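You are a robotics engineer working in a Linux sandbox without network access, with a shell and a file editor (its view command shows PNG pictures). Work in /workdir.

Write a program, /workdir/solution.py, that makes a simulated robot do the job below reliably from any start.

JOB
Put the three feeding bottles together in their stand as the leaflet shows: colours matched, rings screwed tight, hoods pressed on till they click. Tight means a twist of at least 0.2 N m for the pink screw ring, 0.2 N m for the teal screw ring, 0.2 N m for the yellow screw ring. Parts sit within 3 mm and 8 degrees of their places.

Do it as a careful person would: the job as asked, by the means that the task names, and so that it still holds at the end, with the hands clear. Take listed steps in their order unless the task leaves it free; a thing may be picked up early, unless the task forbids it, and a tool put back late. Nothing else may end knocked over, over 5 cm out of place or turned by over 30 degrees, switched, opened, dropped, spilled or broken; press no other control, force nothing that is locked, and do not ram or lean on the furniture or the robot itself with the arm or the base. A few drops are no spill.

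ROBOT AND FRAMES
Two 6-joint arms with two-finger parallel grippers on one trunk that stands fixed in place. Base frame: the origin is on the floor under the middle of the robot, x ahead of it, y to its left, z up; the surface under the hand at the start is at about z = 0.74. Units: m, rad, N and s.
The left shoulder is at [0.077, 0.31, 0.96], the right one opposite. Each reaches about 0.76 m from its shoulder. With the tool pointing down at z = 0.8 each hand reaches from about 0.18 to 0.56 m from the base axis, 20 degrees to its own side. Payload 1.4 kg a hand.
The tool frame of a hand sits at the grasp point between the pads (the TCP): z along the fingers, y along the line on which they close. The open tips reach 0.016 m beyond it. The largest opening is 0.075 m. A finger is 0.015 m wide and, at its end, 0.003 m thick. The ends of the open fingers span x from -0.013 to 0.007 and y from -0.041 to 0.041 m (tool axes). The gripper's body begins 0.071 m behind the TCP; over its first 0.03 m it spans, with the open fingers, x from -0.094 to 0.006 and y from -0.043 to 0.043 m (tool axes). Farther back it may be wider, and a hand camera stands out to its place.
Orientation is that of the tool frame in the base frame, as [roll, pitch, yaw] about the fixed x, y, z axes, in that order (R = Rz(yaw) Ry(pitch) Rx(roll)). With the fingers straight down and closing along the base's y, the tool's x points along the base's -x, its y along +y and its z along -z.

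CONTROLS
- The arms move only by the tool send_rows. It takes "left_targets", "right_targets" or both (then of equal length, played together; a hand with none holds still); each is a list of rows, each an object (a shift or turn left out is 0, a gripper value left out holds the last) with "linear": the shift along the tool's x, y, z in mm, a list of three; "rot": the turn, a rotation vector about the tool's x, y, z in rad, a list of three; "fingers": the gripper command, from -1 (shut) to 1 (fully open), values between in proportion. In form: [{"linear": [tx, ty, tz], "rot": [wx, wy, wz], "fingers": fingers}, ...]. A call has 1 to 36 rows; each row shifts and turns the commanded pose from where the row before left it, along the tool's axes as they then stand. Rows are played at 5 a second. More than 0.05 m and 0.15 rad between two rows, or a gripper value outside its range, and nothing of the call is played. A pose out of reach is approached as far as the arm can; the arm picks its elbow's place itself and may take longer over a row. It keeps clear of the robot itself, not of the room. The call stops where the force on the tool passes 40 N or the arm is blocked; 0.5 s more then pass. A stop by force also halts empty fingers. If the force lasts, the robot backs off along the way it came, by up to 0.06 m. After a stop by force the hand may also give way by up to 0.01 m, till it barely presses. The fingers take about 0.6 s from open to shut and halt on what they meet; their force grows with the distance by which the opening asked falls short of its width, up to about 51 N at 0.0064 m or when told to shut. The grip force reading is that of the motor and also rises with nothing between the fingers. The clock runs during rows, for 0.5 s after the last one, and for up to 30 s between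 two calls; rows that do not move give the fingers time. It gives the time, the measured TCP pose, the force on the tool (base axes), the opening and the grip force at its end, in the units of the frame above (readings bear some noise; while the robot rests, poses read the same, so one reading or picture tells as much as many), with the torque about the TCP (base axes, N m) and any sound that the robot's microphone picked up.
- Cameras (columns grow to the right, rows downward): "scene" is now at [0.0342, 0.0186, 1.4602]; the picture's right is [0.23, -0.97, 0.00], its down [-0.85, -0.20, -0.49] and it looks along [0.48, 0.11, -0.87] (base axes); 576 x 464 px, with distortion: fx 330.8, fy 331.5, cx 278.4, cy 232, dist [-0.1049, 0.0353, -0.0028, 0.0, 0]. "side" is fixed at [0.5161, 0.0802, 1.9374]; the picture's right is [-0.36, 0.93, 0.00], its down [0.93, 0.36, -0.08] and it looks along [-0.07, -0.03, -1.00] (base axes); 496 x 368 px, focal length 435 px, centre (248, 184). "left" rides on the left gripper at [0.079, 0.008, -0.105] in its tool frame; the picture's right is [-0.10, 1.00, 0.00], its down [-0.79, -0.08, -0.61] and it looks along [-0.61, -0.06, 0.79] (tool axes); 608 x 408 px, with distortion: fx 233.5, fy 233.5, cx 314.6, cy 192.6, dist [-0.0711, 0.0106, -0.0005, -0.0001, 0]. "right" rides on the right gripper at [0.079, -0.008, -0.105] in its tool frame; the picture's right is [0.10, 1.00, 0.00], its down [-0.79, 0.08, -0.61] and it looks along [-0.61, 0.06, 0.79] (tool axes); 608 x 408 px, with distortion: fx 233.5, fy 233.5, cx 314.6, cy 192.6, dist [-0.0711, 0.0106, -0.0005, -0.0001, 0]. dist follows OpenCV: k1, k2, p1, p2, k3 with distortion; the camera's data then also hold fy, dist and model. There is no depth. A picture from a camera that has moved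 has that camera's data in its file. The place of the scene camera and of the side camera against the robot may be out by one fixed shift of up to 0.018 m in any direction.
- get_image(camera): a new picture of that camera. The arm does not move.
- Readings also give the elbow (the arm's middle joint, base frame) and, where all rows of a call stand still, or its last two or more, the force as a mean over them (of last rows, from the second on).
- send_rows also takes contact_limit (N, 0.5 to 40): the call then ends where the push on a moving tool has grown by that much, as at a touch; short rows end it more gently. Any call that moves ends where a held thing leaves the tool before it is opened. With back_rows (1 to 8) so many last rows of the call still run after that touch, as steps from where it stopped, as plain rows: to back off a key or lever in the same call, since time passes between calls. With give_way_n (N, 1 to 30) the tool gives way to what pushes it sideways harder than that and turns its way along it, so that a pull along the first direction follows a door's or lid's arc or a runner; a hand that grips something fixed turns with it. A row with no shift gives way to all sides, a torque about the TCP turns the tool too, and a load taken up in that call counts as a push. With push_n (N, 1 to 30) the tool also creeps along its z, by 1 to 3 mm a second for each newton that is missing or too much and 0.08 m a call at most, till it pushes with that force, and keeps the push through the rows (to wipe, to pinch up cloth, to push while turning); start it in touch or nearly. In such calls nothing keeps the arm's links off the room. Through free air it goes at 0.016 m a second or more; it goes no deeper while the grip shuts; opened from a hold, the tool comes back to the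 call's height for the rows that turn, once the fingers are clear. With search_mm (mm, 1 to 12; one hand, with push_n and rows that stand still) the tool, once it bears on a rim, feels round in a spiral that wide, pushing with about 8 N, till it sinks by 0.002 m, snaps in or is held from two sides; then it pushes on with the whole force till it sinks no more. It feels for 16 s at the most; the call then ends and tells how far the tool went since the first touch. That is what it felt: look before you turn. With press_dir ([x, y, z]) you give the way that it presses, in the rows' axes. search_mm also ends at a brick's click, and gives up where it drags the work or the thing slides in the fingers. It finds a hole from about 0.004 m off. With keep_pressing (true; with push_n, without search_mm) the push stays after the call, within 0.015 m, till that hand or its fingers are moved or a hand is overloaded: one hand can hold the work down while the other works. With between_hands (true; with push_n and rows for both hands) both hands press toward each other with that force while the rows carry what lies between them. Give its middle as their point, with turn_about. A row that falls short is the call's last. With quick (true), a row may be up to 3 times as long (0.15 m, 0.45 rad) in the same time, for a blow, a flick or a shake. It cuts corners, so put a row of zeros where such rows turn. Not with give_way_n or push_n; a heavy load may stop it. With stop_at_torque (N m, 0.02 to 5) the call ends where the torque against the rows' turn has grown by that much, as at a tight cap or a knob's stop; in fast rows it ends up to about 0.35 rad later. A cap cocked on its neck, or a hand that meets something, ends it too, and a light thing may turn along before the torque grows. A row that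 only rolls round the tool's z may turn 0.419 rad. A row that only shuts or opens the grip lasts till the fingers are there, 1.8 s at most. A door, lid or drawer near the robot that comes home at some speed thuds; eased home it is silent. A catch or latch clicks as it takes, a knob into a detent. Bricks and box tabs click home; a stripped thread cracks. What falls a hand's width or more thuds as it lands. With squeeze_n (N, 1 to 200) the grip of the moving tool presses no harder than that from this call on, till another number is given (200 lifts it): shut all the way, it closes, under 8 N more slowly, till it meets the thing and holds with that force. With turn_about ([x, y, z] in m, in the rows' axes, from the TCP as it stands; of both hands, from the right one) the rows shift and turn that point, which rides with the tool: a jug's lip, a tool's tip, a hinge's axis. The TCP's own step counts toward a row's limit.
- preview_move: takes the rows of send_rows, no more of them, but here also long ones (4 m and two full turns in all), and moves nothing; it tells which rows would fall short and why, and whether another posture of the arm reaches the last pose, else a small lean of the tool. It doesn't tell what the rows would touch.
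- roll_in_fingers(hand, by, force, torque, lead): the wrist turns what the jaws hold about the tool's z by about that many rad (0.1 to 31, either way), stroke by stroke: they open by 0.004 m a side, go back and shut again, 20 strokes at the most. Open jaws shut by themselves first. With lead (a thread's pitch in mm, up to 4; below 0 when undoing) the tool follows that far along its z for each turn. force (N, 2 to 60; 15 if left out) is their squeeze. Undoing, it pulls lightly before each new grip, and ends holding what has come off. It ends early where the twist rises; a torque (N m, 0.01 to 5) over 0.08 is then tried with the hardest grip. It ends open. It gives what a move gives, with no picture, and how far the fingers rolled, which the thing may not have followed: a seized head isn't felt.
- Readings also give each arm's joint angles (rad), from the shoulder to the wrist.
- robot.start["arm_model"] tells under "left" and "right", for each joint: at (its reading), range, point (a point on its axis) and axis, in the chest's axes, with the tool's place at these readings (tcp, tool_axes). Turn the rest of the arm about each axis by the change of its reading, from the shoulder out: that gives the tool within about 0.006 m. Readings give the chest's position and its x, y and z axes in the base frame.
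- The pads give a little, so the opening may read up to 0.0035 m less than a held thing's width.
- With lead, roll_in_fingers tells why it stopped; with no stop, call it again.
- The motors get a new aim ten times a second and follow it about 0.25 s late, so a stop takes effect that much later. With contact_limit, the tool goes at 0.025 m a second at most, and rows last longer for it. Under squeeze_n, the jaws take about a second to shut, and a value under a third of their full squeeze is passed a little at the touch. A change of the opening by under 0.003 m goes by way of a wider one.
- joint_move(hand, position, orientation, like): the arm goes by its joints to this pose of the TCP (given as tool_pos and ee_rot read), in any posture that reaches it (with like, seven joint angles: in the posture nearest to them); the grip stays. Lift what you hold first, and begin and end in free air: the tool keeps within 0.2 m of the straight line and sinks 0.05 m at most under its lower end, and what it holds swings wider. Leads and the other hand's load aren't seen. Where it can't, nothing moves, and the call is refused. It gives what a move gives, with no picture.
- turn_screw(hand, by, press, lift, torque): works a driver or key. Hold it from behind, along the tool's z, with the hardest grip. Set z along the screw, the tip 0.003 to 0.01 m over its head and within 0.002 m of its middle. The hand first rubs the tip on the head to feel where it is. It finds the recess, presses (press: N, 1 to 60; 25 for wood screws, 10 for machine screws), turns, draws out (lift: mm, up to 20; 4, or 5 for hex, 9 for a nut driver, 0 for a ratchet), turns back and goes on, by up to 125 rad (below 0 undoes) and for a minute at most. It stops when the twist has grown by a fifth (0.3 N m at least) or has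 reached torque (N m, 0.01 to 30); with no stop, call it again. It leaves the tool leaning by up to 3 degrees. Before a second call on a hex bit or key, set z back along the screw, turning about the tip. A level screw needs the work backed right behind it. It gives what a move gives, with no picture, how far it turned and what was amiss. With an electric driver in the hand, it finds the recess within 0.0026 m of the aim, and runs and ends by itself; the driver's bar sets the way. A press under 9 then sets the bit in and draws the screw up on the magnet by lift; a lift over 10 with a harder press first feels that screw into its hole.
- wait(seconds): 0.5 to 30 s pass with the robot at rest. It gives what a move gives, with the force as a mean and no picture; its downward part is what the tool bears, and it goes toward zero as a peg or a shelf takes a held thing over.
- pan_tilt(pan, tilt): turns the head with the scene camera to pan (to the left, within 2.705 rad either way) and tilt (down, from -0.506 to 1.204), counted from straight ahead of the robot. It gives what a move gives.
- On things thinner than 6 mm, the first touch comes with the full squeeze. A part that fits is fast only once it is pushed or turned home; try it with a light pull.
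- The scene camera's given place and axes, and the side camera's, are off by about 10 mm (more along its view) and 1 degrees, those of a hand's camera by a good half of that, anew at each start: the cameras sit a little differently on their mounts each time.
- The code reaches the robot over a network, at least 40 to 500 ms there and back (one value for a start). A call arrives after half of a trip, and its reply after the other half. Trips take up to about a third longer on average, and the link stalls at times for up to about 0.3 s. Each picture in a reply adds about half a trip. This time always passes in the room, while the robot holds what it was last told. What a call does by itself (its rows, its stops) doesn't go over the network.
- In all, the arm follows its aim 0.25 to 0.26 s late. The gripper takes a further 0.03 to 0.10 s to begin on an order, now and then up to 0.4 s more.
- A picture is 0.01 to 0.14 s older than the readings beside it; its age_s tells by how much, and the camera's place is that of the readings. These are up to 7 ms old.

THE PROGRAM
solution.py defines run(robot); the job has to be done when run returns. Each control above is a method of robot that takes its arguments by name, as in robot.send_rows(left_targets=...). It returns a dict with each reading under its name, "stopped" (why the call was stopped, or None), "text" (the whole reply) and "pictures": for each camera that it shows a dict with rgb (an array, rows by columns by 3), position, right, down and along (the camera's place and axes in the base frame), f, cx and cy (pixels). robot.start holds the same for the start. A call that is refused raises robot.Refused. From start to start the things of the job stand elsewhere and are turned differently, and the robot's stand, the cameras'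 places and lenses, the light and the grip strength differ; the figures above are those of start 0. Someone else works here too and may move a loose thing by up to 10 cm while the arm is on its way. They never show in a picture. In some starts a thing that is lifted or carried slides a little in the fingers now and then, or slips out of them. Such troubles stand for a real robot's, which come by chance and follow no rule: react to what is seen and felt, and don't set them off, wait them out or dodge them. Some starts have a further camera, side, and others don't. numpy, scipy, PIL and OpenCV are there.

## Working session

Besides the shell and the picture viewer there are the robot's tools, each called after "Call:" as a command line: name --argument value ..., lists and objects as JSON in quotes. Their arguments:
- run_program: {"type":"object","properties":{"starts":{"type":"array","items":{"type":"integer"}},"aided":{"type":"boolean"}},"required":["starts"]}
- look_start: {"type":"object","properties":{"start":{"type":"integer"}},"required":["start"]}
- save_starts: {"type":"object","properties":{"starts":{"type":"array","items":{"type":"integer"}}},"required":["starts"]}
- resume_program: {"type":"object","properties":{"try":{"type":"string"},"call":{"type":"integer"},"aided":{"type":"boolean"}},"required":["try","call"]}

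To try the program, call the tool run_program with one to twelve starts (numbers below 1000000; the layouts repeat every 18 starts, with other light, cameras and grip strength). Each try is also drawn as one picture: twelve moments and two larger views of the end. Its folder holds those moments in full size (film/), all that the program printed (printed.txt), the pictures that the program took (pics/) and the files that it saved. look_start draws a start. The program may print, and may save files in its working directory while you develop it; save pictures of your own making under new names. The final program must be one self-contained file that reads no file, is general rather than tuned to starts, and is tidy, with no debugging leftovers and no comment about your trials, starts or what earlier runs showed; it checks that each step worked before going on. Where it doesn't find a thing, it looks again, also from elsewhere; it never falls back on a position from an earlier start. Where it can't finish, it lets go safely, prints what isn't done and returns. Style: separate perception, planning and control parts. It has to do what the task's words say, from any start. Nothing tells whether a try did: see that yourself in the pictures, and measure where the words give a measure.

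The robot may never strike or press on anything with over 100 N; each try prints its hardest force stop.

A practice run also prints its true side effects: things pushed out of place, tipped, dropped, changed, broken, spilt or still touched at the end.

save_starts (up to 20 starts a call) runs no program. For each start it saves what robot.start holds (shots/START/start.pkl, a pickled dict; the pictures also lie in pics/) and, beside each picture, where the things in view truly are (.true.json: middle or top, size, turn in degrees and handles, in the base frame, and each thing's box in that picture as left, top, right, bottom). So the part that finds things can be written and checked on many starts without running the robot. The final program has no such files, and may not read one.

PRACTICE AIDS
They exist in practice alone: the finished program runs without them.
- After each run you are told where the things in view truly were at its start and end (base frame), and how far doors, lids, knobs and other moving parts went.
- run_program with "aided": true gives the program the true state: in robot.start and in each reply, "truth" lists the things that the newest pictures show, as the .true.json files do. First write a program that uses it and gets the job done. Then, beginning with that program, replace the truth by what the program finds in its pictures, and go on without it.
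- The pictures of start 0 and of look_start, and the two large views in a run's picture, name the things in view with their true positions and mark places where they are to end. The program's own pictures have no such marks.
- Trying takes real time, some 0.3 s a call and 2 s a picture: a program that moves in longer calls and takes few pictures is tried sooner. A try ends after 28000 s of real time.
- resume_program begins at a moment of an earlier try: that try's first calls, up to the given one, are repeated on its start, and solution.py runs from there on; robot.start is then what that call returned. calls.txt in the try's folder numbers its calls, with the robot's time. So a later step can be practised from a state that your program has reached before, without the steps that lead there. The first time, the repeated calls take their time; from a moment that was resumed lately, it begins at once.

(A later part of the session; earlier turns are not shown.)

```bash
cd /workdir && cat src/d_control.py
```

```text
# ======================================================================================
# Control
# ======================================================================================

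class Link:
    """The robot's controls; every reading is passed on to the world."""

    def __init__(self, robot, world):
        self.robot, self.world, self.readings = robot, world, robot.start
        world.follow(robot.start)

    def call(self, control, **arguments):
        try:
            reply = getattr(self.robot, control)(**arguments)
        except self.robot.Refused as refusal:
            raise Trouble(f"{control} was refused: {refusal}") from None
        if "left_tool_pos" in reply:
            self.readings = reply
            self.world.follow(reply)
        return reply

    def picture(self, camera):
        return self.world.develop(camera, self.call("get_image", camera=camera)["pictures"][camera])


class Arm:
    """One arm. Poses and joints are the true ones; the command leads them by what friction holds back."""

    ROWS_PER_CALL = 36
    WIDEST = 0.075
    # how far the commands usually lead the joints as they go backward and forward
    LEADS = np.array([[-4, -9, -15, -5, -8, -12], [4, 14, 2, 9, 8, 3]]) * 1e-3

    def __init__(self, link, hand):
        self.link, self.hand, self.tool = link, hand, link.world.tools[hand]
        self.command, self.command_known = self.tool.reading, False
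        self.leads = self.LEADS
        self.load = self.site = None
        self.heard = ""

    @property
    def gap(self):
        return self.link.readings[self.hand + "_finger_gap"]

    @property
    def force(self):
        return np.array(self.link.readings[self.hand + "_force"])

    def synchronise(self):
        """Set the robot's commanded pose to the measured one, so that it is known."""
        reading, readings = self.tool.reading, self.link.readings
        self.link.call("joint_move", hand=self.hand, position=readings[self.hand + "_tool_pos"],
                       orientation=readings[self.hand + "_ee_rot"], like=readings[self.hand + "_joint angles"])
        self.command, self.command_known = reading, True

    def send(self, commands, fingers=None, **options):
        """Play joint commands as rows; gives why the robot stopped, or None."""
        steps = [self.command]
        for command in np.clip(commands, JOINT_LOW, JOINT_HIGH):
            move = delta_of(inv(link_frames(steps[-1])[-1]) @ link_frames(command)[-1])
            steps += list(np.linspace(steps[-1], command, 2 + int(max(norm(move[:3]) / 0.044, norm(move[3:]) / 0.138)))[1:])
        poses = link_frames(np.array(steps))[:, -1]
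        moves = [delta_of(move) for move in inv(poses[:-1]) @ poses[1:]]
        rows = [{"linear": (move[:3] / MM).round(4).tolist(), "rot": move[3:].round(7).tolist()} for move in moves]
        if fingers is not None:
            rows[-2]["fingers"] = fingers
        for first in range(0, len(rows), self.ROWS_PER_CALL):
            batch = rows[first:first + self.ROWS_PER_CALL]
            reply = self.link.call("send_rows", **{self.hand + "_targets": batch}, **options)
            self.command = self.tool.reading if reply["stopped"] else steps[first + len(batch)]
            self.heard += str(reply.get("heard", ""))
            self.command_known &= not reply["stopped"]
            self._check_load(reply["stopped"] or "")
            if reply["stopped"]:
                return reply["stopped"]
            if any("out of reach" in key for key in reply):
                self.synchronise()
                raise Trouble(f"the {self.hand} arm fell short")
        return None

    def _check_load(self, stopped):
        if self.load is not None and (self.gap < 0.3 * self.site.width * MM or "left the tool" in stopped):
            part, self.load = self.load, None
            part.lose()
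            raise Trouble(f"the {part} slipped out of the fingers")

    def _commands(self, path):
        """Commands for a path of true joints, the readings that it should give, and each joint's last direction."""
        side, last, commands = np.zeros(6), self.tool.joints, []
        for joints in path:
            side, last = np.clip(side + (joints - last) / 0.0015, -1, 1), joints
            reading = self.tool.reading_for(joints, np.where(abs(joints - self.tool.joints) > 0.004, side, self.tool.side))
            commands.append(reading + self.leads.mean(0) + side * np.ptp(self.leads, axis=0) / 2)
        return np.array(commands), reading, side

    def follow(self, path, learn=True):
        """Go along true joints; in free air, learn from the miss how far each joint has to be led."""
        if not np.isfinite(path).all():
            raise Trouble(f"out of the {self.hand} arm's reach")
        commands, reading, side = self._commands(path)
        stopped = self.send(commands)
        if stopped:
            raise Trouble(stopped)
        if learn:
            leads = self.leads + 0.6 * np.clip(reading - self.tool.reading, -0.008, 0.008) * (side == [[-1], [1]])
            self.leads = np.clip(leads, self.LEADS - 0.016, self.LEADS + 0.016)

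    def travel(self, path):
        """Follow a long path at full speed, easing in and out."""
        poses = link_frames(path)[:, -1]
        moves = np.array([delta_of(move) for move in inv(poses[:-1]) @ poses[1:]])
        effort = np.max([norm(moves[:, :3]) / 0.035, norm(moves[:, 3:]) / 0.125, abs(np.diff(path, axis=0)).max(1) / 0.125], 0)
        way = np.r_[0, np.cumsum(effort)]
        rows = np.arange(int(way[-1]) + 4)
        speeds = np.minimum(1, np.minimum((rows + 1) / 2.5, (rows[::-1] + 0.5) / 4))
        self.follow(resample(path, way, way[-1] * np.cumsum(speeds) / speeds.sum()), learn=False)
        if not self.command_known or abs(self.command - self.tool.reading).max() > 0.028:
            self.synchronise()

    def glide(self, *poses, speed=4 * MM, learn=True):
        """Go slowly in straight lines through poses."""
        line, last = [], self.tool.pose
        for pose in poses:
            move = delta_of(inv(last) @ pose)
            count = 1 + int(max(norm(move[:3]), 0.1 * norm(move[3:])) / speed)
            line += [last @ small_move(move * (i + 1) / count) for i in range(count)]
            last = pose
        self.follow(self.tool.solve(np.array(line)), learn)

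    def settle(self, pose, point=np.zeros(3), tries=4):
        """Come down to a pose in free air, again and again until a point of the tool is closely there."""
        for attempt in range(tries + 2):
            self.glide(*[backed_off(pose, 8 * MM)] * (attempt > 0), pose)
            miss = (carry(self.tool.pose, point) - carry(pose, point))[0]
            if max(norm(miss[:2]), 0.6 * abs(miss[2])) < (0.9 if attempt < tries - 1 else 3) * MM:
                return
        raise Trouble(f"the {self.hand} hand is held off its aim")

    def push(self, poses, wrenches, point, **options):
        """Go through poses while exerting forces and moments at a point; gives why the robot stopped, or None."""
        path = self.tool.solve(np.array(poses))
        if not np.isfinite(path).all():
            raise Trouble(f"out of the {self.hand} arm's reach")
        sides = np.clip(np.diff(path, axis=0, prepend=path[:1]) / 0.002, -1, 1)
        readings = np.array([self.tool.reading_for(joints) for joints in path])
        lead = yielding(path, carry(inv(self.tool.parent.pose), point), np.array(wrenches))
        return self.send(readings + lead + self.leads.mean(0) + sides * np.ptp(self.leads, axis=0) / 2, **options)

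    def set_fingers(self, opening, **options):
        """Move the fingers, with the command in the middle of the friction so that the arm stays put."""
        self.send([self.tool.reading + self.leads.mean(0)] * 3, fingers=2 * min(opening / self.WIDEST, 1) - 1, **options)

    def grip(self, squeeze):
        self.set_fingers(0, squeeze_n=squeeze)

    def open(self, opening):
        self.load = None
        if abs(self.gap - opening) > MM:
            self.set_fingers(opening)
```

```bash
cd /workdir && sed -n 1,270p src/e_job.py
```

```text
# ======================================================================================
# The job
# ======================================================================================

# how hard a bottle is pressed down, in N: while all of it is turned, along the free thread, and at the thread's end
LIGHT_PRESS, EASY_PRESS, FIRM_PRESS = 1, 16, 27


class Job:
    TRIES = 8

    def __init__(self, robot):
        self.world = World()
        self.link = Link(robot, self.world)
        self.planner = Planner(self.world)
        self.arms = {hand: Arm(self.link, hand) for hand in HANDS}
        self.bottles = {part.colour: part for part in self.world.parts if part.kind == "bottle"}
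        self.done = set()
        self.turned = dict.fromkeys(COLOURS, 0.0)
        self.hemmed_in = set()

    # ---- moving

    def go(self, arm, joints):
        other = self.arms[HANDS[arm.hand == "left"]]
        if joints is not PARKED[arm.hand]:
            self.park(other)
        if not np.isfinite(joints).all():
            raise Trouble(f"out of the {arm.hand} arm's reach")
        arm.travel(self.planner.path(arm.hand, joints, arm.gap, arm.load))

    def park(self, arm):
        if norm(arm.tool.joints - PARKED[arm.hand]) > 0.2:
            self.go(arm, PARKED[arm.hand])

    # ---- looking

    def look(self, camera, review=()):
        """Take a picture and bring the world up to date; gives the things seen."""
        picture = self.link.picture(camera)
        return self.world.track(picture) | self.world.discover(picture, review)

    def look_at(self, arm, thing, near=None, used=()):
        points = carry(thing.pose, thing.shape.points)
        points = points[points[:, 2] > points[:, 2].max() - 0.05]
        self.go(arm, self.planner.view(arm.hand, points[:: len(points) // 15], arm.gap, arm.load, near,
                                       [thing] + self.world.parts_at(thing.pose), 0.17 + 0.03 * len(used), used))

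    def inspect(self, arm, thing, near=None):
        """Look at a thing from close by, and from elsewhere if it is not seen; tells whether it was."""
        used = []
        for _ in range(3):
            self.look_at(arm, thing, near, used)
            before = thing.pose
            if thing in self.look(arm.hand, [thing]):
                if norm(thing.position - before[:3, 3]) < 0.012:
                    return True
            used.append(self.world.cameras[arm.hand].position)
        return False

    def overview(self):
        """Look at the whole table with the head's camera."""
        for arm in self.arms.values():
            self.park(arm)
        return self.look("scene")

    def sweep(self, arm, spots, until=lambda: False):
        """Look down at spots of the table from high up."""
        for spot in spots:
            if until():
                break
            points = spot + revolve([(0.05, 0.03), (0.11, 0.03)], np.arange(8) * np.pi / 4)
            self.go(arm, self.planner.view(arm.hand, points, arm.gap, subject=self.world.things, distance=0.33))
            self.look(arm.hand, [part for part in self.world.parts if part.kind in ("straw", "collar")])

    def tour(self, until=lambda: False):
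        """Look at every region of the table with the hands' cameras."""
        table, half = self.world.table
        for hand, side in (("right", -1), ("left", 1)):
            spots = np.array([(-0.7, 0.05), (-0.2, 0.05), (-0.1, 0.4), (-0.1, 0.7), (-0.65, 0.75), (-0.65, 0.45)])
            self.sweep(self.arms[hand], carry(table, np.c_[spots * half * (1, side), np.zeros(len(spots))]), until)

    def survey(self):
        """Raise the arms out of the way, learn how the cameras sit, and find everything."""
        world = self.world
        for arm in self.arms.values():
            arm.synchronise()
            arm.travel(densify(np.array([arm.tool.joints, PARKED[arm.hand]]), 0.025))
        self.link.call("pan_tilt", pan=0.2, tilt=1.0)
        scene = self.link.picture("scene")
        world.find_table(scene)
        world.find_leaflet(scene)
        world.discover(scene)
        for arm, opening in product(self.arms.values(), (0.038, 0.056, 0.075)):
            arm.open(opening)
            world.measure(self.link.picture(arm.hand), world.grippers[arm.hand])
        self.tour()
        world.find_table(scene)
        world.find_leaflet(scene)
        self.tour(lambda: all(thing.times_seen > 1 for thing in world.things if thing is not world.leaflet))

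    def find(self, things):
        """Look everywhere for things that are lost."""
        def all_found():
            return not any(thing.lost for thing in things)

        for thing in things:
            thing.may_have_fallen |= thing.lost
        self.overview()
        self.tour(all_found)

    # ---- taking and setting down

    def seat_of(self, kind, colour):
        """Where a part comes to rest when it is put on, before it is screwed or pressed home."""
        if kind == "bottle":
            return self.world.well(colour)
        height = {"ring": RING_ON_THREAD, "hood": HOOD_ON_RING}.get(kind, SEATS[kind])
        bottle = self.bottles[colour].pose if self.bottles[colour].parent is self.world.stand else self.world.well(colour)
        return shift(bottle[:3, 3] + height * Z) @ spin(Z, yaw_of(self.world.stand.pose))

    def holder(self, part):
        return next((arm for arm in self.arms.values() if arm.load is part), None)

    def route(self, part, colour):
        return Route(self.planner, part, self.seat_of(part.kind, colour), "early" if part in self.hemmed_in else "now")

    def pick(self, part, colour):
        """Take a part with whichever hand serves best; gives that arm."""
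        pick = self.route(part, colour).best_pick()
        for _ in range(3):
            arm = self.arms[pick.hand or min(HANDS, key=lambda hand: norm(part.position - ARM_BASE[hand]))]
            part.loosen(part.spread((2, 2, 0), (0, 0, 2)))
            if not self.inspect(arm, part, None if pick.hand is None else part.pose @ pick.grasp):
                part.misses += 2
                raise Trouble(f"the {part} is not where it was")
            pick = self.route(part, colour).best_pick(arm.hand)
            if pick.hand == arm.hand:
                break
        else:
            raise Trouble(f"no way to take the {part}")
        arm.open(pick.site.opening * MM)
        before, target = part.pose, part.pose @ pick.grasp
        part.tried_grasps.append(target)
        over_top = np.clip(carry(before, part.shape.points)[:, 2].max() - target[2, 3] + 0.022, 0.025, 0.055)
        hovers = arm.tool.solve(backed_off(target, np.linspace(over_top, 0.025, 5)[:, None]))
        self.go(arm, hovers[np.argmax(np.isfinite(posture_cost(hovers - arm.tool.offset)))])
        self.look(arm.hand)
        if norm(part.position - before[:3, 3]) > 5 * MM:
            raise Trouble(f"the {part} has moved")
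        self.close_on(arm, part, pick)
        arm.glide(backed_off(arm.tool.pose, 0.03), learn=False)
        self.look(arm.hand)
        return arm

    def close_on(self, arm, part, pick):
        target, site = part.pose @ pick.grasp, pick.site
        arm.settle(backed_off(target, 0.016), site.contact, tries=2)
        arm.settle(target, site.contact, tries=3)
        arm.grip(SQUEEZE[part.kind])
        if abs(arm.gap / MM + 1 - site.width) > max(5, 0.2 * site.width):
            arm.open(site.opening * MM)
            arm.glide(backed_off(target, 0.04), learn=False)
            part.loosen(part.spread((6, 6, 1), (1, 1, 6)))
            part.may_have_fallen = True
            raise Trouble(f"the fingers did not close well on the {part}")
        part.place(arm.tool, site.squared(inv(arm.tool.pose) @ part.pose), (0.7, 0.4, 0.7),
                   3 if part.kind in ("collar", "straw") else 0.7, site.contact)
        arm.load, arm.site = part, site

    def hover(self, arm, goal, height):
        """Carry the load to a height over its goal, and look at how it lies in the fingers."""
        self.go(arm, arm.tool.solve(shift(height * Z) @ goal @ inv(arm.load.local)))
        self.look(arm.hand)

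    @staticmethod
    def carrying(arm, goal, height=0.0):
        """The tool pose that holds the load at a height over a goal."""
        return shift(height * Z) @ goal @ inv(arm.load.local)

    def let_go(self, arm):
        arm.load.tried_grasps = []
        arm.open(arm.site.opening * MM)
        arm.glide(backed_off(arm.tool.pose, 0.03), speed=6 * MM, learn=False)

    def set_down(self, arm, goal):
        """Put the load on the table."""
        part = arm.load
        self.hover(arm, goal, 0.03)
        arm.settle(self.carrying(arm, goal, 6 * MM), tries=2)
        arm.glide(self.carrying(arm, goal, -1 * MM), speed=2 * MM, learn=False)
        part.place(None, shift((part.position - goal[:3, 3]) * (1, 1, 0)) @ goal, (4, 4, 1), 4)
        self.let_go(arm)

    # ---- putting parts on

    def lower(self, arm, goal):
        """Lower the load straight into its seat, circling a little if it catches."""
        part, entry = arm.load, ENTRIES[arm.load.kind]
        arm.settle(self.carrying(arm, goal, entry.touch), carry(part.local, part.shape.points[:, 2].min() * Z)[0])
        arm.glide(self.carrying(arm, goal, entry.aim), speed=2.5 * MM, learn=False)
        if part.position[2] - goal[2, 3] > entry.good:
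            height = part.position[2] - goal[2, 3] - 4 * MM
            circle = shift(revolve([(3 * MM, 0)], np.arange(9) * np.pi / 4)) @ self.carrying(arm, goal, height)
            arm.glide(*circle, self.carrying(arm, goal, entry.aim), speed=2.5 * MM, learn=False)

    def slip_over(self, arm, goal):
        """Hook one side of a collar over the neck, draw it in against the neck, then level and lower it."""
        entry, underside = ENTRIES["collar"], 20 * MM * Z

        def hooked(side, degrees, aside, height):
            tipped = about(underside, spin(X, -side * degrees * DEG))
            return self.carrying(arm, goal @ shift(side * aside * MM * Y) @ tipped, entry.touch + height * MM)

        ways = np.array([[hooked(side, tip, 4, 9), hooked(side, tip, 4, 0), hooked(side, tip, -2, 0), hooked(side, 0, -1, -5)]
                         for tip in (14, 8) for side in (-1, 1)])
        terrain = Terrain(self.world, self.world.parts_at(goal))
        costs = self.planner.costs(terrain, arm.hand, ways[:, 1], arm.gap, lift=0.017) + (0, 0, 8, 8)
        first, *rest = ways[np.argmin(costs)]
        arm.settle(first, arm.site.contact)
        arm.glide(*rest, self.carrying(arm, goal, entry.aim), speed=2.5 * MM, learn=False)

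    def put_on(self, arm, colour, goal):
        """Take the load into its seat, and feel by its height whether it got there."""
        part, entry = arm.load, ENTRIES[arm.load.kind]
        turn = inv(self.seat_of(part.kind, colour)) @ goal
        self.hover(arm, goal, entry.clear)
        moved, goal = goal[:3, 3], self.seat_of(part.kind, colour) @ turn
        if norm(goal[:3, 3] - moved) > 8 * MM:
            raise Trouble("the stand has moved")
        (self.slip_over if part.kind == "collar" else self.lower)(arm, goal)
        if part.position[2] - goal[2, 3] > entry.good:
            arm.glide(self.carrying(arm, goal, entry.clear), learn=False)
            self.doubt_stand(colour)
            raise Trouble(f"the {part} did not go down into its seat")
        if part.kind == "hood":
            self.press_home(arm, goal)
        parent = self.world.stand if part.kind == "bottle" else self.bottles[colour]
        sunk = shift((SEATS["hood"] - HOOD_ON_RING) * (part.kind == "hood") * Z)
        part.place(parent, inv(parent.pose) @ sunk @ goal, 0.6, (0.3, 0.3, 6))
        self.doubt_stand(colour)
        self.let_go(arm)

    def doubt_stand(self, colour):
        """Work on a bottle may shift it in its well, and the stand on the table."""
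        stand, bottle = self.world.stand, self.bottles[colour]
        stand.loosen(stand.spread((0.7, 0.7, 0), (0, 0, 0.3)))
        if bottle.parent is stand:
            bottle.loosen(bottle.spread((0.6, 0.6, 0), 0))

    def press_home(self, arm, goal):
        """Press a hood down, harder and harder, till it clicks."""
        pose, arm.heard, force = self.carrying(arm, goal, -3 * MM), "", 0
        limit = press_limit(arm.tool.joints[None])[0]
        for wanted in np.minimum((6, 9, 12, 16), limit):
            arm.push([pose] * 4, np.linspace(force, wanted, 4)[:, None] * PRESS, goal[:3, 3])
            force = wanted
            if "snap" in arm.heard or "click" in arm.heard:
                break
        arm.push([pose] * 4, np.linspace(force, 0, 4)[:, None] * PRESS, goal[:3, 3])
        if "snap" not in arm.heard and "click" not in arm.heard:
            arm.glide(self.carrying(arm, goal, ENTRIES["hood"].clear), learn=False)
            raise Trouble(f"the {arm.load} did not click")

    def check_seated(self, arm, part, colour):
        """Look whether a part sits straight and fully down; if it does not, its step is to be done again."""
        used, askew = [], []
        while len(used) < 3 and len(askew) < 2:
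            self.look_at(arm, part, arm.tool.pose, used)
            picture = self.link.picture(arm.hand)
```

```bash
cd /workdir && sed -n 270,514p src/e_job.py; cat dbg.py
```

```text
            picture = self.link.picture(arm.hand)
            self.world.track(picture, leave_out=[part])
            seen, pose = self.world.seen_askew(picture, part)
            if seen and pose is None:
                return
            askew += [pose] if seen else []
            used.append(picture.camera.position)
        if askew:
            part.place(None, askew[-1], 2.5, 5)
        else:
            seat = part.parent, part.local
            part.lose()
            self.find([part])
            if not part.known:
                part.place(*seat, 0.6, (0.3, 0.3, 6))
                return
        self.done.discard((part.kind, colour))
        raise Trouble(f"the {part} is not in its seat")

    # ---- screwing

    def grip_to_turn(self, part, angle, press):
        """Grip a ring or hood where it can best be turned; gives the arm, its pose and the stroke."""
        stand = self.world.stand.pose
        sides = (stand @ spin(Z, np.array([-30, 0, 30, 150, 180, 210]) * DEG))[:, :3, 0] if press == FIRM_PRESS else [np.zeros(3)]

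        def worth(stroke):
            return stroke.merit - 0.3 * (norm(self.arms[stroke.hand].tool.position - part.position) + stroke.side @ stand[:3, 1])

        stroke = max((self.planner.stroke(hand, part, abs(angle), press, side) for hand in HANDS for side in sides), key=worth)
        if stroke.start is None:
            raise Trouble(f"no way to turn the {part}")
        arm, site = self.arms[stroke.hand], SITES[part.kind][0]
        start = spin(Z, -stroke.angle * (angle < 0)) @ stroke.start
        arm.open(STROKE_OPENING)
        self.go(arm, arm.tool.solve(shift(part.position + 0.03 * Z) @ start))
        self.look(arm.hand)
        pose = shift(part.position) @ start
        arm.settle(pose, site.contact)
        arm.grip(200)
        if abs(arm.gap / MM + 1 - site.width) > 3:
            arm.open(STROKE_OPENING)
            raise Trouble(f"the fingers did not close well on the {part}")
        return arm, pose, stroke

    def twist(self, part, angle, press, wedge=0.0):
        """One stroke of up to an angle, clockwise if positive; gives the angle turned and whether the twist grew tight.

        The bottle is loose in its well. It is pressed down to keep it from turning along; for
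        the hard end of the thread it is also leant, so that it wedges against the wall of the well.
        """
        arm, pose, stroke = self.grip_to_turn(part, angle, press)
        centre, leaning, wrench = part.position, stroke.side.any(), holding(stroke.side, stroke.press, wedge)

        def held(turn, lean):
            sunk = THREAD_PITCH * turn / (2 * np.pi) * (press != LIGHT_PRESS)
            return wedging(centre, stroke.side, lean) @ shift(-sunk * Z) @ about(centre, spin(Z, -turn)) @ pose

        shares = np.linspace(0, 1, 6)
        phases = [(lean, 3 * lean * PRESS) for lean in shares if leaning] + [(1, wrench * share) for share in shares[1:]]
        stopped = arm.push([held(0, lean) for lean, _ in phases], [push for _, push in phases], centre)
        if not stopped:
            turns = np.linspace(0, np.sign(angle) * stroke.angle, 2 + int(stroke.angle / (3 if leaning else 7) / DEG))
            stopped = arm.push([held(turn, 1) for turn in turns], [wrench] * len(turns), centre, stop_at_torque=TIGHT)
        turned = np.sign(angle) * (wrap(-np.sign(angle) * yaw_of(arm.tool.pose @ inv(held(0, 1))) - 2.5) + 2.5)
        arm.push([held(turned, lean) for lean, _ in phases[::-1]] + [held(turned, 0)],
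                 [push * (not stopped) for _, push in phases[::-1]] + [0 * PRESS], centre)
        arm.open(STROKE_OPENING)
        arm.glide(backed_off(arm.tool.pose, 0.022), speed=6 * MM, learn=False)
        self.doubt_stand(part.colour)
        return turned, "torque" in (stopped or "")

    def handle_turn(self, colour, doubt):
        """Look how far a bottle's handles stand turned, anticlockwise, from the line of the stand."""
        collar = self.world.part("collar", colour)
        arm = min(self.arms.values(), key=lambda arm: norm(arm.tool.position - collar.position))
        collar.loosen(collar.spread(0, (0, 0, doubt)))
        used = []
        for _ in range(3):
            picture = self.link.picture(arm.hand)
            self.world.track(picture, leave_out=[collar])
            if self.world.find_turn(picture, collar):
                break
            used.append(picture.camera.position)
            self.look_at(arm, collar, arm.tool.pose, used[1:])
        return wrap(yaw_of(collar.pose) - yaw_of(self.world.stand.pose), np.pi)

    def screw(self, ring):
        """Turn a ring down its thread until the twist is high, or until it takes the held-down bottle along."""
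        colour, handles, hard_strokes = ring.colour, self.handle_turn(ring.colour, 2), 0
        for _ in range(30):
            left = THREAD_TURN - self.turned[colour]
            firm = left < 50 * DEG or hard_strokes > 0
            angle = np.clip(left + 8 * DEG, 18 * DEG, 60 * DEG) if firm else left - 35 * DEG
            turned, tight = self.twist(ring, angle, FIRM_PRESS if firm else EASY_PRESS, 0.38 + 0.1 * hard_strokes)
            before, handles = handles, self.handle_turn(colour, 10)
            along = wrap(before - handles - 75 * DEG, np.pi) + 75 * DEG
            self.turned[colour] += turned - along
            sunk = THREAD_PITCH * min(self.turned[colour], THREAD_TURN) / (2 * np.pi)
            ring.place(ring.parent, shift((RING_ON_THREAD - sunk) * Z), 0.3, 0)
            hard_strokes = (hard_strokes + 1) * (tight or along > 4 * DEG + 0.05 * turned)
            if hard_strokes and self.turned[colour] > THREAD_TURN - (4 if hard_strokes < 3 else 60) * DEG:
                return
            if hard_strokes > 4:
                break
        raise Trouble(f"the {ring} does not get tight")

    def align_handles(self, grip, tolerance):
        """Turn a whole bottle, by its tight ring or its hood, until the handles are in line."""
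        for _ in range(5):
            off = self.handle_turn(grip.colour, 5)
            if abs(off) < tolerance:
                return
            self.twist(grip, off, LIGHT_PRESS)
        raise Trouble(f"the {grip.colour} handles are not in line")

    # ---- the steps

    def assemble(self, part, colour):
        """Do one step on one bottle, from whatever state it is in."""
        for _ in range(4):
            if part.rides_on(self.world.stand):
                break
            arm = self.holder(part) or self.pick(part, colour)
            goal, final = self.route(part, colour).best_goal(arm.hand, arm.site)
            if final:
                self.aim(arm, colour, goal)
                goal, final = self.route(part, colour).best_goal(arm.hand, arm.site)
            if final:
                self.put_on(arm, colour, goal)
                self.check_seated(arm, part, colour)
            else:
                self.set_down(arm, goal)
        if not part.rides_on(self.world.stand):
            raise Trouble(f"the {part} is still on the table")
        if part.kind == "ring":
            self.screw(part)
            self.align_handles(part, 3.5 * DEG)
        if part.kind == "hood":
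            self.align_handles(part, 6 * DEG)
        self.done.add((part.kind, colour))

    def aim(self, arm, colour, goal):
        """Look at the seat past the load, from close to where the arm will work."""
        bottle, stand, used = self.bottles[colour], self.world.stand, []
        near = self.carrying(arm, goal, ENTRIES[arm.load.kind].clear)
        for _ in range(3):
            before = self.world.well(colour)[:3, 3]
            heights = [-0.039] if arm.load is bottle else [0.065, 0.045, 0]
            points = before + revolve([(0.03, height) for height in heights], np.arange(10) * np.pi / 5)
            self.go(arm, self.planner.view(arm.hand, points, arm.gap, arm.load, near, self.world.parts_at(shift(before)),
                                           0.17 + 0.03 * len(used), used))
            seen = self.look(arm.hand) & {stand, *self.world.parts_at(self.world.well(colour))}
            if seen and norm(self.world.well(colour)[:3, 3] - before) < 0.012:
                return
            used.append(self.world.cameras[arm.hand].position)
        stand.misses += 2
        raise Trouble("the stand is not where it was")

    def next_task(self, kind, colours, tries):
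        """The part and the bottle to go on with; like parts are shared out so that they travel least."""
        for colour in colours:
            for part in self.world.parts_at(self.world.well(colour)):
                if part.kind == kind:
                    return part, colour
        parts = [part for part in self.world.parts if part.kind == kind and part.known and not part.rides_on(self.world.stand)]
        held = [part for part in parts if part.parent is not None]
        pairs = [(part, colour) for part in held or parts for colour in colours if part.colour == colour or part.colour not in COLOURS]
        if not pairs:
            raise Trouble(f"no {kind} is to be seen")
        if held or len(pairs) == 1:
            return min(pairs, key=lambda pair: norm(pair[0].position - self.world.well(pair[1])[:3, 3]))
        costs = {pair: min(self.route(*pair).best_pick().cost, 99) for pair in pairs}
        count = min(len(parts), len(colours))
        plans = [list(zip(some, order)) for some in permutations(parts, count) for order in permutations(colours, count)]
        plan = min(plans, key=lambda plan: sum(costs.get(pair, 999) for pair in plan))
        return min(plan, key=lambda pair: costs.get(pair, 999) + 10 * tries[kind, pair[1]])

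    def put_aside(self, arm):
        """Set the load down wherever that is easiest."""
        self.set_down(arm, self.planner.nearest_rest(arm.hand, arm.load, arm.site.opening * MM))

    def bring_forward(self, part):
        """Move a part to a handier place if the standing bottles would later bar the way to it."""
        colour = part.colour if part.colour in COLOURS else "teal"
        later = Route(self.planner, part, self.seat_of(part.kind, colour), "later").best_pick().cost
        self.hemmed_in = {part}
        for _ in range(4 * (later > 25 and self.route(part, colour).best_pick().cost < later - 12)):
            try:
                arm = self.holder(part) or self.pick(part, colour)
                self.set_down(arm, self.route(part, colour).best_goal(arm.hand, arm.site)[0])
                break
            except Trouble as trouble:
                print(f"Bringing the {part} forward: {trouble}")
        self.hemmed_in = set()

    def prepare(self, kind, colours):
        """Free the hands of other parts, and find what a step needs."""
        for arm in self.arms.values():
            if arm.load and (arm.load.kind != kind or arm.load.colour in set(COLOURS) - set(colours)):
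                self.put_aside(arm)
        needed = [thing for thing in self.world.things if thing.kind in (kind, "stand") and thing.parent is None]
        if any(thing.misses > 1 or not thing.known for thing in needed):
            self.find(needed)

    def work(self):
        """Go on with the earliest step that is not done, until none is left or its bottle is given up."""
        self.survey()
        for part in self.world.parts:
            if part.known and part.kind != "bottle":
                self.bring_forward(part)
        tries = Counter()
        while todo := [(kind, colour) for kind in STEPS for colour in COLOURS
                       if (kind, colour) not in self.done and max(tries[step, colour] for step in STEPS) < self.TRIES]:
            kind, colour = todo[0]
            colours = [other for step, other in todo if step == kind]
            try:
                self.prepare(kind, colours)
                part, colour = self.next_task(kind, colours, tries)
                self.assemble(part, colour)
            except Trouble as trouble:
                print(f"The {kind} of the {colour} bottle: {trouble}")
                tries[kind, colour] += 1

    def finish(self):
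        """Put down whatever is still held, take the hands away, and say what is left undone."""
        for arm in self.arms.values():
            try:
                if arm.load:
                    self.put_aside(arm)
                arm.open(Arm.WIDEST)
                self.park(arm)
            except Trouble as trouble:
                print(f"The {arm.hand} arm stays where it is: {trouble}")
        left = [f"{kind} of the {colour} bottle" for kind in STEPS for colour in COLOURS if (kind, colour) not in self.done]
        print("Not done: " + ", ".join(left) if left else "All three bottles are put together.")


def run(robot):
    job = Job(robot)
    try:
        job.work()
    except Trouble as trouble:
        print(trouble)
    job.finish()
import time,pickle,os,glob,traceback,json,types
np.set_printoptions(suppress=True,linewidth=220,precision=1)
CFG=json.load(open('/workdir/cfg.json'))
_L=open('log.txt','w');_S=dict(n=0,truth={},job=None,pic=0);os.makedirs('ov',exist_ok=True);os.makedirs('st',exist_ok=True);os.makedirs('tk',exist_ok=True)
def log(*a):
    j=_S['job'];_L.write('%d t%.0f c%.0f '%(_S['n'],j.link.readings['clock'] if j else 0,time.process_time())+' '.join(str(x) for x in a)+'\n');_L.flush()
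def print(*a): log('PRINT',*a)
def tname(t):
    k=t['name'].split()[-1];c=t['name'].split()[0];return k,(c if c in COLOURS else None)
def tru(p):
    T=[t for t in _S['truth'] if tname(t)[0]==p.kind and tname(t)[1] in(None,p.colour)]
    if not T: return '-'
    t=min(T,key=lambda t:norm(p.position-t['centre']));return 'true %s y%d t%d'%((np.array(t['centre'])*1000).round().astype(int),t['yaw'],t['tilt'])
def desc(p): return '%s %s y%d t%d %s'%(p,p.position*1000,yaw_of(p.pose)/DEG,round(tilt_of(p.pose)/DEG),tru(p))
def hook(cls,name):
    def deco(f):
        o=getattr(cls,name);setattr(cls,name,lambda self,*a,**k:f(o,self,*a,**k))
    return deco
@hook(Link,'call')
def _(o,s,c,**k):
    _S['n']+=1;r=o(s,c,**k)
    if r.get('truth'):
        _S['truth']=r['truth'];_moved(r['truth'])
    for d in r['pictures'].values(): _S['data']=dict(d,rgb=cv2.imencode('.png',np.asarray(d['rgb'],np.uint8))[1])
    ex={a:b for a,b in r.items() if a not in s.robot.start and 'allow' not in a and 'mean' not in a and 'so far' not in a and a!='taken' or a=='heard'}
    if ex: log('   !',ex)
    return r
_K={}
def _moved(T):
    j=_S['job'];held=[a.load for a in j.arms.values() if a.load] if j else []
    for t in T:
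        L=_K.setdefault(t['name'],[]);c=np.array(t['centre']);v=lambda t:np.r_[t['centre'],t['tilt']*.0006];many=tname(t)[0] in('straw','teat')
        i=min(range(len(L)),key=lambda i:norm(v(L[i])-v(t))+9*any(u is not t and u['name']==t['name'] and norm(v(u)-v(L[i]))<.003 for u in T),default=None)
        h=any(p.kind==tname(t)[0] and norm(p.position-c)<.02 for p in held)
        if i is None or (many and len(L)<3 and norm(c-L[i]['centre'])>.04 and not h): L.append(t);continue
        if norm(v(L[i])-v(t))>.0035:
            if not h: log('  MOVED',t['name'],*['%s t%d'%((np.array(u['centre'])*1000).round().astype(int),u['tilt']) for u in(L[i],t)],*[f.name for f in traceback.extract_stack() if f.name not in('_','<lambda>','send','follow','_moved')][-3:])
            L[i]=t
def _ov(W,pic,seen):
    im=pic.rgb.copy();tc=inv(pic.camera.pose)
    for t in W.things:
        if not t.known: continue
        P=[p for p in sketch(pic,t.shape,t.colour,tc@t.pose) if p.colour==t.colour];m=np.zeros(im.shape[:2],np.uint8)
        for p in P: cv2.fillConvexPoly(m,(p.pixels*16).astype(np.int32),1,shift=4)
        e=(m-cv2.erode(m,cv2.getStructuringElement(cv2.MORPH_CROSS,(3,3))))>0;e[::2,::2]=0;e[1::2,1::2]=0;im[e]=(0,0,255) if t in seen else (255,0,0)
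    cv2.putText(im,str(_S['n']),(5,20),0,.6,(255,255,255),2);cv2.imwrite('ov/%d.jpg'%_S['n'],im[...,::-1],[1,92])
_F={}
@hook(World,'measure')
def _(o,s,pic,t,*a):
    f=o(s,pic,t,*a);_F[t]=f;return f
@hook(World,'track')
def _(o,s,pic,*a,**k):
    h=[n for n,c in s.cameras.items() if c is pic.camera][0]
    with open('tk/%d.pkl'%_S['n'],'wb') as f: _P(f).dump((s,h,_S['data'],_S['truth']))
    B={h:s.tools[h].position-s.stand.position for h in HANDS};_F.clear();seen=o(s,pic,*a,**k);_ov(s,pic,seen);h=[n for n,c in s.cameras.items() if c is pic.camera][0]
    log('  look',h,len(seen),'d',(s.tools[h].position-s.stand.position-B[h])*1000 if h in HANDS else '','bad',*['%s(%.1f %.2f %.1f %.0f)'%(str(t).replace(' ','_'),f.in_view,f.support,f.fill,f.surprise) for t,f in _F.items() if not f.good and (f.in_view>.6 or isinstance(t.parent,Tool))],*['HELD %s %s'%(t.local[:3,3]*1000,t.local[:3,2]*57.3) for t in s.parts if isinstance(t.parent,Tool)])
    return seen
@hook(World,'discover')
def _(o,s,*a):
    f=o(s,*a)
    if f: log('  found',*([desc(t) for t in f] if len(f)<6 else [len(f)]))
    return f
@hook(Arm,'settle')
def _(o,s,pose,point=np.zeros(3),**k):
    n=_S['n'];o(s,pose,point,**k);log('  settle',_S['n']-n,(carry(s.tool.pose,point)-carry(pose,point))[0]*1000,'F',s.force,desc(s.load) if s.load else '')
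@hook(Arm,'glide')
def _(o,s,*P,**k):
    o(s,*P,**k)
    if not k.get('learn',True) and s.load: log('  glide',(s.tool.position-P[-1][:3,3])*1000,'F',s.force,desc(s.load),'gap',s.gap)
@hook(Arm,'grip')
def _(o,s,q):
    p=s.tool.position;o(s,q);log('  grip',s.gap,(s.tool.position-p)*1000)
@hook(Arm,'push')
def _(o,s,P,F,x,**k):
    r=o(s,P,F,x,**k);log('  push',np.array(F[-1]),(s.tool.position-P[-1][:3,3])*1000,'F',s.force,'T',s.link.readings[s.hand+'_wrist_torque'],s.gap);return r
@hook(Job,'close_on')
def _(o,s,arm,p,k):
    T=p.pose@k.grasp;log(' pick',arm.hand,desc(p),'site',SITES[p.kind].index(k.site),'cost %.1f tilt %d incl %d'%(k.cost,180-tilt_of(T)/DEG,np.arcsin(T[2,1])/DEG),(arm.tool.solve(T)/DEG).round());o(s,arm,p,k)
@hook(Job,'put_on')
def _(o,s,arm,c,g):
    p=arm.load;log(' put',g[:3,3]*1000,'tilt %d'%(180-tilt_of(g@inv(p.local))/DEG),desc(s.bottles[c]) if p.kind!='bottle' else desc(s.world.stand));o(s,arm,c,g);log(' put done',desc(p))
@hook(Job,'set_down')
def _(o,s,arm,g):
    p=arm.load;log(' relay',g[:3,3]*1000);o(s,arm,g);log(' relay done',desc(p))
@hook(Job,'grip_to_turn')
def _(o,s,*a):
    r=o(s,*a);log(' stroke',r[0].hand,'%d deg N %.0f tilt %d'%(r[2].angle/DEG,r[2].press,180-tilt_of(r[1])/DEG),r[2].side[:2] if r[2].side.any() else '',tru(a[0]),tru(s.bottles[a[0].colour]));return r
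@hook(Job,'twist')
def _(o,s,p,*a):
    r=o(s,p,*a);log(' twisted %.0f'%(r[0]/DEG),r[1:],'before %.0f'%(s.turned[p.colour]/DEG),tru(p),tru(s.bottles[p.colour]),tru(s.world.stand));return r
@hook(Job,'handle_turn')
def _(o,s,c,*a):
    r=o(s,c,*a);log(' handles %.1f'%(r/DEG),tru(s.world.part('collar',c)));return r
class _P(pickle.Pickler):
    def persistent_id(s,o):
        if o is _S['robot']: return ('robot',)
        if isinstance(o,type) and globals().get(o.__name__) is o: return ('class',o.__name__)
        if isinstance(o,Shape):
            for k,v in SHAPES.items():
                if v is o: return ('shape',k)
        if isinstance(o,Picture): return ('pic',o.focal,o.centre,o.size,np.packbits(o.valid))
        if isinstance(o,list) and o and isinstance(o[0],Sighting): return ('empty',)
class _U(pickle.Unpickler):
    def persistent_load(s,i):
        if i[0]=='pic':
            p=Picture.__new__(Picture);p.focal,p.centre,p.size=i[1:4];p.valid=np.unpackbits(i[4])[:p.size.prod()].reshape(p.size[::-1]).astype(bool);return p
        return _S['robot'] if i[0]=='robot' else globals()[i[1]] if i[0]=='class' else SHAPES[i[1]] if i[0]=='shape' else []
@hook(Job,'next_task')
def _(o,s,*a):
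    r=o(s,*a);log('TASK',desc(r[0]),'->',r[1]);return r
@hook(Job,'prepare')
def _(o,s,k,c):
    with open('st/%d.pkl'%_S['n'],'wb') as f: _P(f).dump(s)
    if k==CFG.get('until') or _S['n']>_S['n0']+CFG.get('calls',9999) or os.path.exists('/workdir/STOP'): raise SystemExit
    return o(s,k,c)
@hook(Job,'bring_forward')
def _(o,s,p):
    if not _S['n0']: o(s,p)
@hook(Job,'find')
def _(o,s,T):
    log('FIND',[str(t) for t in T if t.lost]);o(s,T)
@hook(World,'seen_askew')
def _(o,s,pic,p):
    r=o(s,pic,p);_ov(s,pic,[t for t in s.things if t is not p or r[0]]);log(' seat',r[0],'%.2f'%_F[p].support,'' if r[1] is None else 'ASKEW %s t%d'%(r[1][:3,3]*1000,tilt_of(r[1])/DEG),desc(p));return r
_M=open('moves.pkl','wb')
@hook(Arm,'send')
def _(o,s,C,*a,**k):
    b=s.tool.reading,s.command,s.leads.copy()
    try: return o(s,C,*a,**k)
    finally: pickle.dump((_S['n'],s.hand,[f.name for f in traceback.extract_stack() if f.name not in('_','<lambda>')][-5:],*b,np.array(C),s.tool.reading,s.force),_M);_M.flush()
@hook(Job,'survey')
def _(o,s):
    if _S['n0']: return
    o(s);log('SURVEY missing',[str(t) for t in s.world.things if t.lost])
@hook(Job,'__init__')
def _(o,s,robot):
    _S.update(robot=robot,n0=0);o(s,robot);_S['job']=s;s.TRIES=CFG.get('tries',s.TRIES)
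    if robot.start['clock']>1:
        for run_,n in CFG['resume']:
            j=_U(open(glob.glob('/workdir/runs/%s/st/%d.pkl'%(run_,n))[0],'rb')).load()
            if norm(np.array(j.link.readings['left_tool_pos'])-robot.start['left_tool_pos'])<.005 and os.getcwd().split('_')[-1]==run_.split('_')[-1]:
                vars(s).update(vars(j));s.TRIES=CFG.get('tries',8);_S['n']=_S['n0']=n;s.link.readings=robot.start;s.world.follow(robot.start);break
        else: log('NO RESUME');raise SystemExit
_run=run
def run(robot):
    try: _run(robot)
    except SystemExit: pass
    except Exception: log('CRASH',traceback.format_exc())
    log('END')
```

```bash
cd /workdir && cat lg.sh sm.sh; ls runs | tail -14; ./lg.sh 036_44 760 800 230
```

```text
#!/bin/bash
# lg.sh 034_6 from to [width] [pattern]
awk -v a=$2 -v b=$3 '$1>=a && $1<=b' runs/${1/_/_start}/log.txt | grep -E "${5:-.}" | sed -E 's/ t[0-9]+ c[0-9]+ +/ /; s/ +/ /g; s/\[ /[/g; s/([0-9]{2})\.[0-9]?([] ])/\1\2/g; s/ \]/]/g; s/(handle|feeding|screw|teat) (collar|bottle|ring|hood)/\2/; s/ (pink|teal|yellow|blue|white) (collar|bottle|ring|hood|teat|straw) \[/ \2 [/g' | cut -c1-${4:-170}
#!/bin/bash
# summary of a batch
for d in $(ls -d runs/$1_start* | sort -V); do echo "== ${d#runs/} $(tail -1 $d/log.txt | cut -c1-30)"; grep -E "${2:-PRINT|CRASH|Error|FIND|ASKEW}" $d/log.txt | sed -E 's/ t[0-9]+ c[0-9]+ +/ /; s/ +/ /g; s/\[ /[/g; s/PRINT //; s/The (\w+) of the (\w+) bottle/\2 \1/' | uniq | cut -c1-${3:-120} | head -${4:-14}; done
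035_start5
035_start6
036_start37
036_start38
036_start39
036_start40
036_start41
036_start43
036_start44
036_start45
036_start47
036_start49
036_start51
036_start52
760 grip 0.0556 [-0.1 -0.4 0.2]
760 stroke left 13 deg N 1 tilt 48 - true [554 11 808] y121 t1
761 push [0. 0. -1. 0. 0. 0.] [-0.3 -1.9 1.3] F [0.7 0.6 2.6] T [0.03, 0.11, -0.06] 0.0556
762 push [0. 0. -1. 0. 0. 0.] [-0.2 -1.2 1.5] F [-2.3 1.2 2.2] T [-0.07, 0.01, -0.04] 0.0556
763 push [-0. -0. -0. 0. 0. 0.] [0.4 -1.4 2.3] F [-0.3 -0.2 0.4] T [-0.01, 0.06, -0.06] 0.0556
765 twisted -13 (False,) before 532 - true [555 13 808] y134 t0 true [549 138 754] y-89 t0
766 look left 4 d [0.4 -0.3 0.8] bad white_teat(0.9 0.00 0.9 0)
766 handles -0.8 true [554 12 825] y91 t0
766 TASK ring [401 -316 753] y0 t0 true [408 -311 754] y-90 t0 -> pink
769 look right 4 d [0.5 0.2 0.3] bad
769 found teat [391 -520 754] y-141 t111 true [338 -199 760] y-174 t0
771 look right 5 d [-0.4 0.2 -0.3] bad white_teat(1.0 0.19 0.7 1)
771 pick right ring [401 -316 753] y0 t0 true [408 -311 754] y-90 t0 site 0 cost 9.3 tilt 41 incl 0 [8. 24 53 -18 -28 37]
773 settle 2 [-0.8 -0.7 -2.4] F [-0.8 0.5 0.8] 
775 settle 2 [-0.3 -0.2 -0.1] F [0.4 0.3 0.7] 
776 grip 0.0555 [0.1 -0.1 0.]
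777 glide [-3.6 -0.6 -1.8] F [0. 0.2 -0.8] ring [397 -317 782] y-34 t0 true [405 -311 782] y-90 t0 gap 0.0555
778 look right 5 d [0.2 0.2 0.] bad white_teat(1.0 0.15 0.9 1) HELD [1.5 0. 11] [-37 -0. -43]
778 relay [406 7.3 749]
780 look right 9 d [0.2 0. 0.4] bad HELD [1.7 -0. 11] [-38 0.1 -42]
781 settle 1 [0.9 -0.1 -0.3] F [1. 0.6 -0.8] ring [407 7.1 755] y44 t0 true [412 11 756] y-10 t0
782 glide [0.7 -0.3 1.2] F [-0.5 -0.1 0.7] ring [407 6.9 749] y44 t0 true [412 10 751] y-10 t0 gap 0.0555
784 relay done ring [407 6.9 749] y45 t0 true [412 11 750] y-10 t0
787 look left 5 d [-0.1 0.3 -0.6] bad white_teat(0.7 0.00 0.9 0)
787 found teat [331 -203 759] y0 t0 true [338 -199 760] y-174 t0
790 look left 4 d [0.2 0.2 0.2] bad
790 pick left ring [406 6.4 749] y44 t0 true [412 11 750] y-10 t0 site 0 cost -0.3 tilt 17 incl 0 [-39 49 -2. 31 -12 42]
792 settle 2 [0.1 -1.1 0.4] F [-0.3 0.3 0.5] 
794 settle 2 [-0.7 -0.2 0.] F [0. -1. -0.2] 
795 grip 0.0548 [-0.6 -0.2 0.7]
796 glide [-2.6 2. -2.2] F [-0.2 0.4 -0.8] ring [402 8.3 777] y0 t1 true [408 13 778] y-10 t1 gap 0.0548
797 look left 4 d [0.1 0.3 -0.2] bad HELD [-0.7 0.2 11] [-17 0.2 -54]
799 look left 6 d [-0.3 0.2 0.1] bad HELD [-0.6 0.2 11] [-17 0.2 -54]
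799 put [547 258 872] tilt 17 bottle [547 258 807] y-6 t0 true [551 263 808] y-110 t0
```

```bash
cd /workdir && ./lg.sh 036_51 365 470 210; free -m
```

```text
365 look right 1 d [0.2 -0.2 0.4] bad
365 pick right teat [754 -80 759] y0 t0 true [750 -86 760] y116 t0 site 1 cost 18 tilt 60 incl -13 [17 88 -65 8. 8. -20]
369 settle 4 [-0.6 -0.2 -1.5] F [-0.7 -0.9 0.9] 
372 settle 3 [-2.7 -0.7 -3.2] F [-2.2 -1. 0.6] 
373 MOVED teat [748 -87 760] t0 [752 -88 764] t12 close_on grip set_fingers
373 grip 0.0133 [3.4 2.1 4.5]
374 glide [-5.5 -2.3 -13] F [0.2 -0.6 -1.2] teat [745 -80 775] y30 t13 true [742 -84 779] y121 t12 gap 0.0133
375 look right 1 d [-0. -0. 0.1] bad HELD [14 0.5 14] [-51 -1.8 -24]
375 relay [311 103 764]
376 MOVED teat [742 -84 779] t12 [958 -42 753] t118 hover go travel
376 ! {'heard': 'thud, thud', 'stopped in row 21 (right hand)': 'the held thing left the tool; the commanded pose is now the measured one'}
376 PRINT The teat of the pink bottle: the white teat slipped out of the fingers
376 FIND ['white teat']
379 look scene 17 d bad
381 look right 12 d [0.1 -0. -0.] bad
383 look right 12 d [-0.1 0.2 -0.2] bad
383 found teat [621 822 753] y-54 t109 true [459 176 892] y-50 t0
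385 look right 14 d [0.3 -0.1 -0.1] bad white_teat(1.0 0.00 0.9 0)
387 look right 4 d [0.2 0.1 0.1] bad
389 look right 10 d [-0.4 0.6 -0.1] bad
391 look right 11 d [0.2 0.6 0.3] bad white_teat(1.0 0.37 0.8 0)
394 look left 13 d [-0.2 0.1 -0.3] bad
396 look left 11 d [0.1 0.3 0.] bad
396 found teat [658 829 753] y-80 t113 true [459 176 892] y-50 t0
396 TASK teat [658 829 753] y-80 t113 true [459 176 892] y-50 t0 -> pink
399 look left 0 d [0. 0. 0.] bad white_teat(1.0 0.17 1.0 0)
401 look left 1 d [-0.1 -0. -0.2] bad white_teat(1.0 0.23 0.9 1)
404 look left 0 d [0. 0. 0.] bad white_teat(1.0 0.18 0.9 1)
404 PRINT The teat of the pink bottle: the white teat is not where it was
404 FIND ['white teat']
406 look scene 18 d bad white_teat(1.0 0.00 0.9 0)
408 look right 10 d [0.2 -0.3 -0.1] bad
410 look right 12 d [-0.4 0.3 -0.3] bad
410 found teat [304 173 759] y0 t0 true [459 176 892] y-50 t0
412 look right 7 d [0.3 -0.3 -0.1] bad
414 look right 3 d [0.1 -0.6 0.7] bad
416 look right 5 d [-0.3 -0.1 -0.3] bad
418 look right 14 d [-0.3 -0.1 0.1] bad
421 look left 16 d [-0.2 0.2 -0.3] bad yellow_ring(0.7 0.52 0.6 0)
421 TASK teat [302 186 759] y0 t0 true [459 176 892] y-50 t0 -> pink
423 look left 12 d [0.3 0.1 -0.1] bad white_teat(0.8 0.47 0.5 6) yellow_ring(1.0 0.45 0.6 0)
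425 look left 8 d [-0. 0.2 -0.1] bad white_teat(0.7 0.00 0.2 0)
427 look left 7 d [-0.2 0.1 -0.] bad white_teat(0.7 0.00 0.0 0) yellow_ring(1.0 0.43 0.5 0)
427 PRINT The teat of the pink bottle: the white teat is not where it was
427 FIND ['white teat']
429 look scene 17 d bad
429 found teat [313 828 752] y84 t114 true [459 176 892] y-50 t0
431 look right 11 d [-0.5 -0. -0.7] bad white_teat(1.0 0.48 0.8 0)
433 look right 12 d [1.3 -0.1 0.3] bad
435 look right 6 d [-0.5 0.1 -0.] bad
437 look right 6 d [0.2 -0.3 -0.4] bad
439 look right 3 d [-0.7 0.5 -0.3] bad
441 look right 7 d [0.2 0.2 0.5] bad
444 look left 15 d [-0.3 0.2 -0.7] bad
444 found teat [298 185 759] y0 t0 true [459 176 892] y-50 t0
446 look left 11 d [0.1 0.1 0.4] bad
448 look left 4 d [0.3 0. 0.2] bad
450 look left 1 d [-0. 0.1 0.] bad
452 look left 1 d [0.1 0.2 0.2] bad
454 look left 14 d [-0.3 -0.1 -0.3] bad
454 TASK teat [298 185 759] y0 t0 true [459 176 892] y-50 t0 -> pink
456 look left 9 d [0. 0.3 -0.4] bad white_teat(0.7 0.00 0.0 0)
458 look left 9 d [0. 0.3 -0.] bad white_teat(0.7 0.00 0.1 0) yellow_ring(1.0 0.46 0.5 0)
460 look left 17 d [-0. -0.4 -0.2] bad
463 look left 9 d [-0.1 0.2 -0.2] bad white_teat(0.7 0.00 0.0 0) yellow_ring(1.0 0.46 0.5 0)
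463 pick left teat [303 185 759] y0 t0 true [459 176 892] y-50 t0 site 1 cost 7.3 tilt 6 incl 0 [-26 21 40 24 0. -3.]
465 settle 2 [-0.3 -0.2 0.4] F [-0.4 0.7 0.7] 
467 settle 2 [0.2 -0.3 -0.2] F [-0.3 0.2 1.4] 
468 grip 0.0001 [-0.3 0.1 -0.1]
470 PRINT The teat of the pink bottle: the fingers did not close well on the white teat
470 FIND ['yellow ring']
               total        used        free      shared  buff/cache   available
Mem:            3984         320        3715          13         145        3664
Swap:              0           0           0
```

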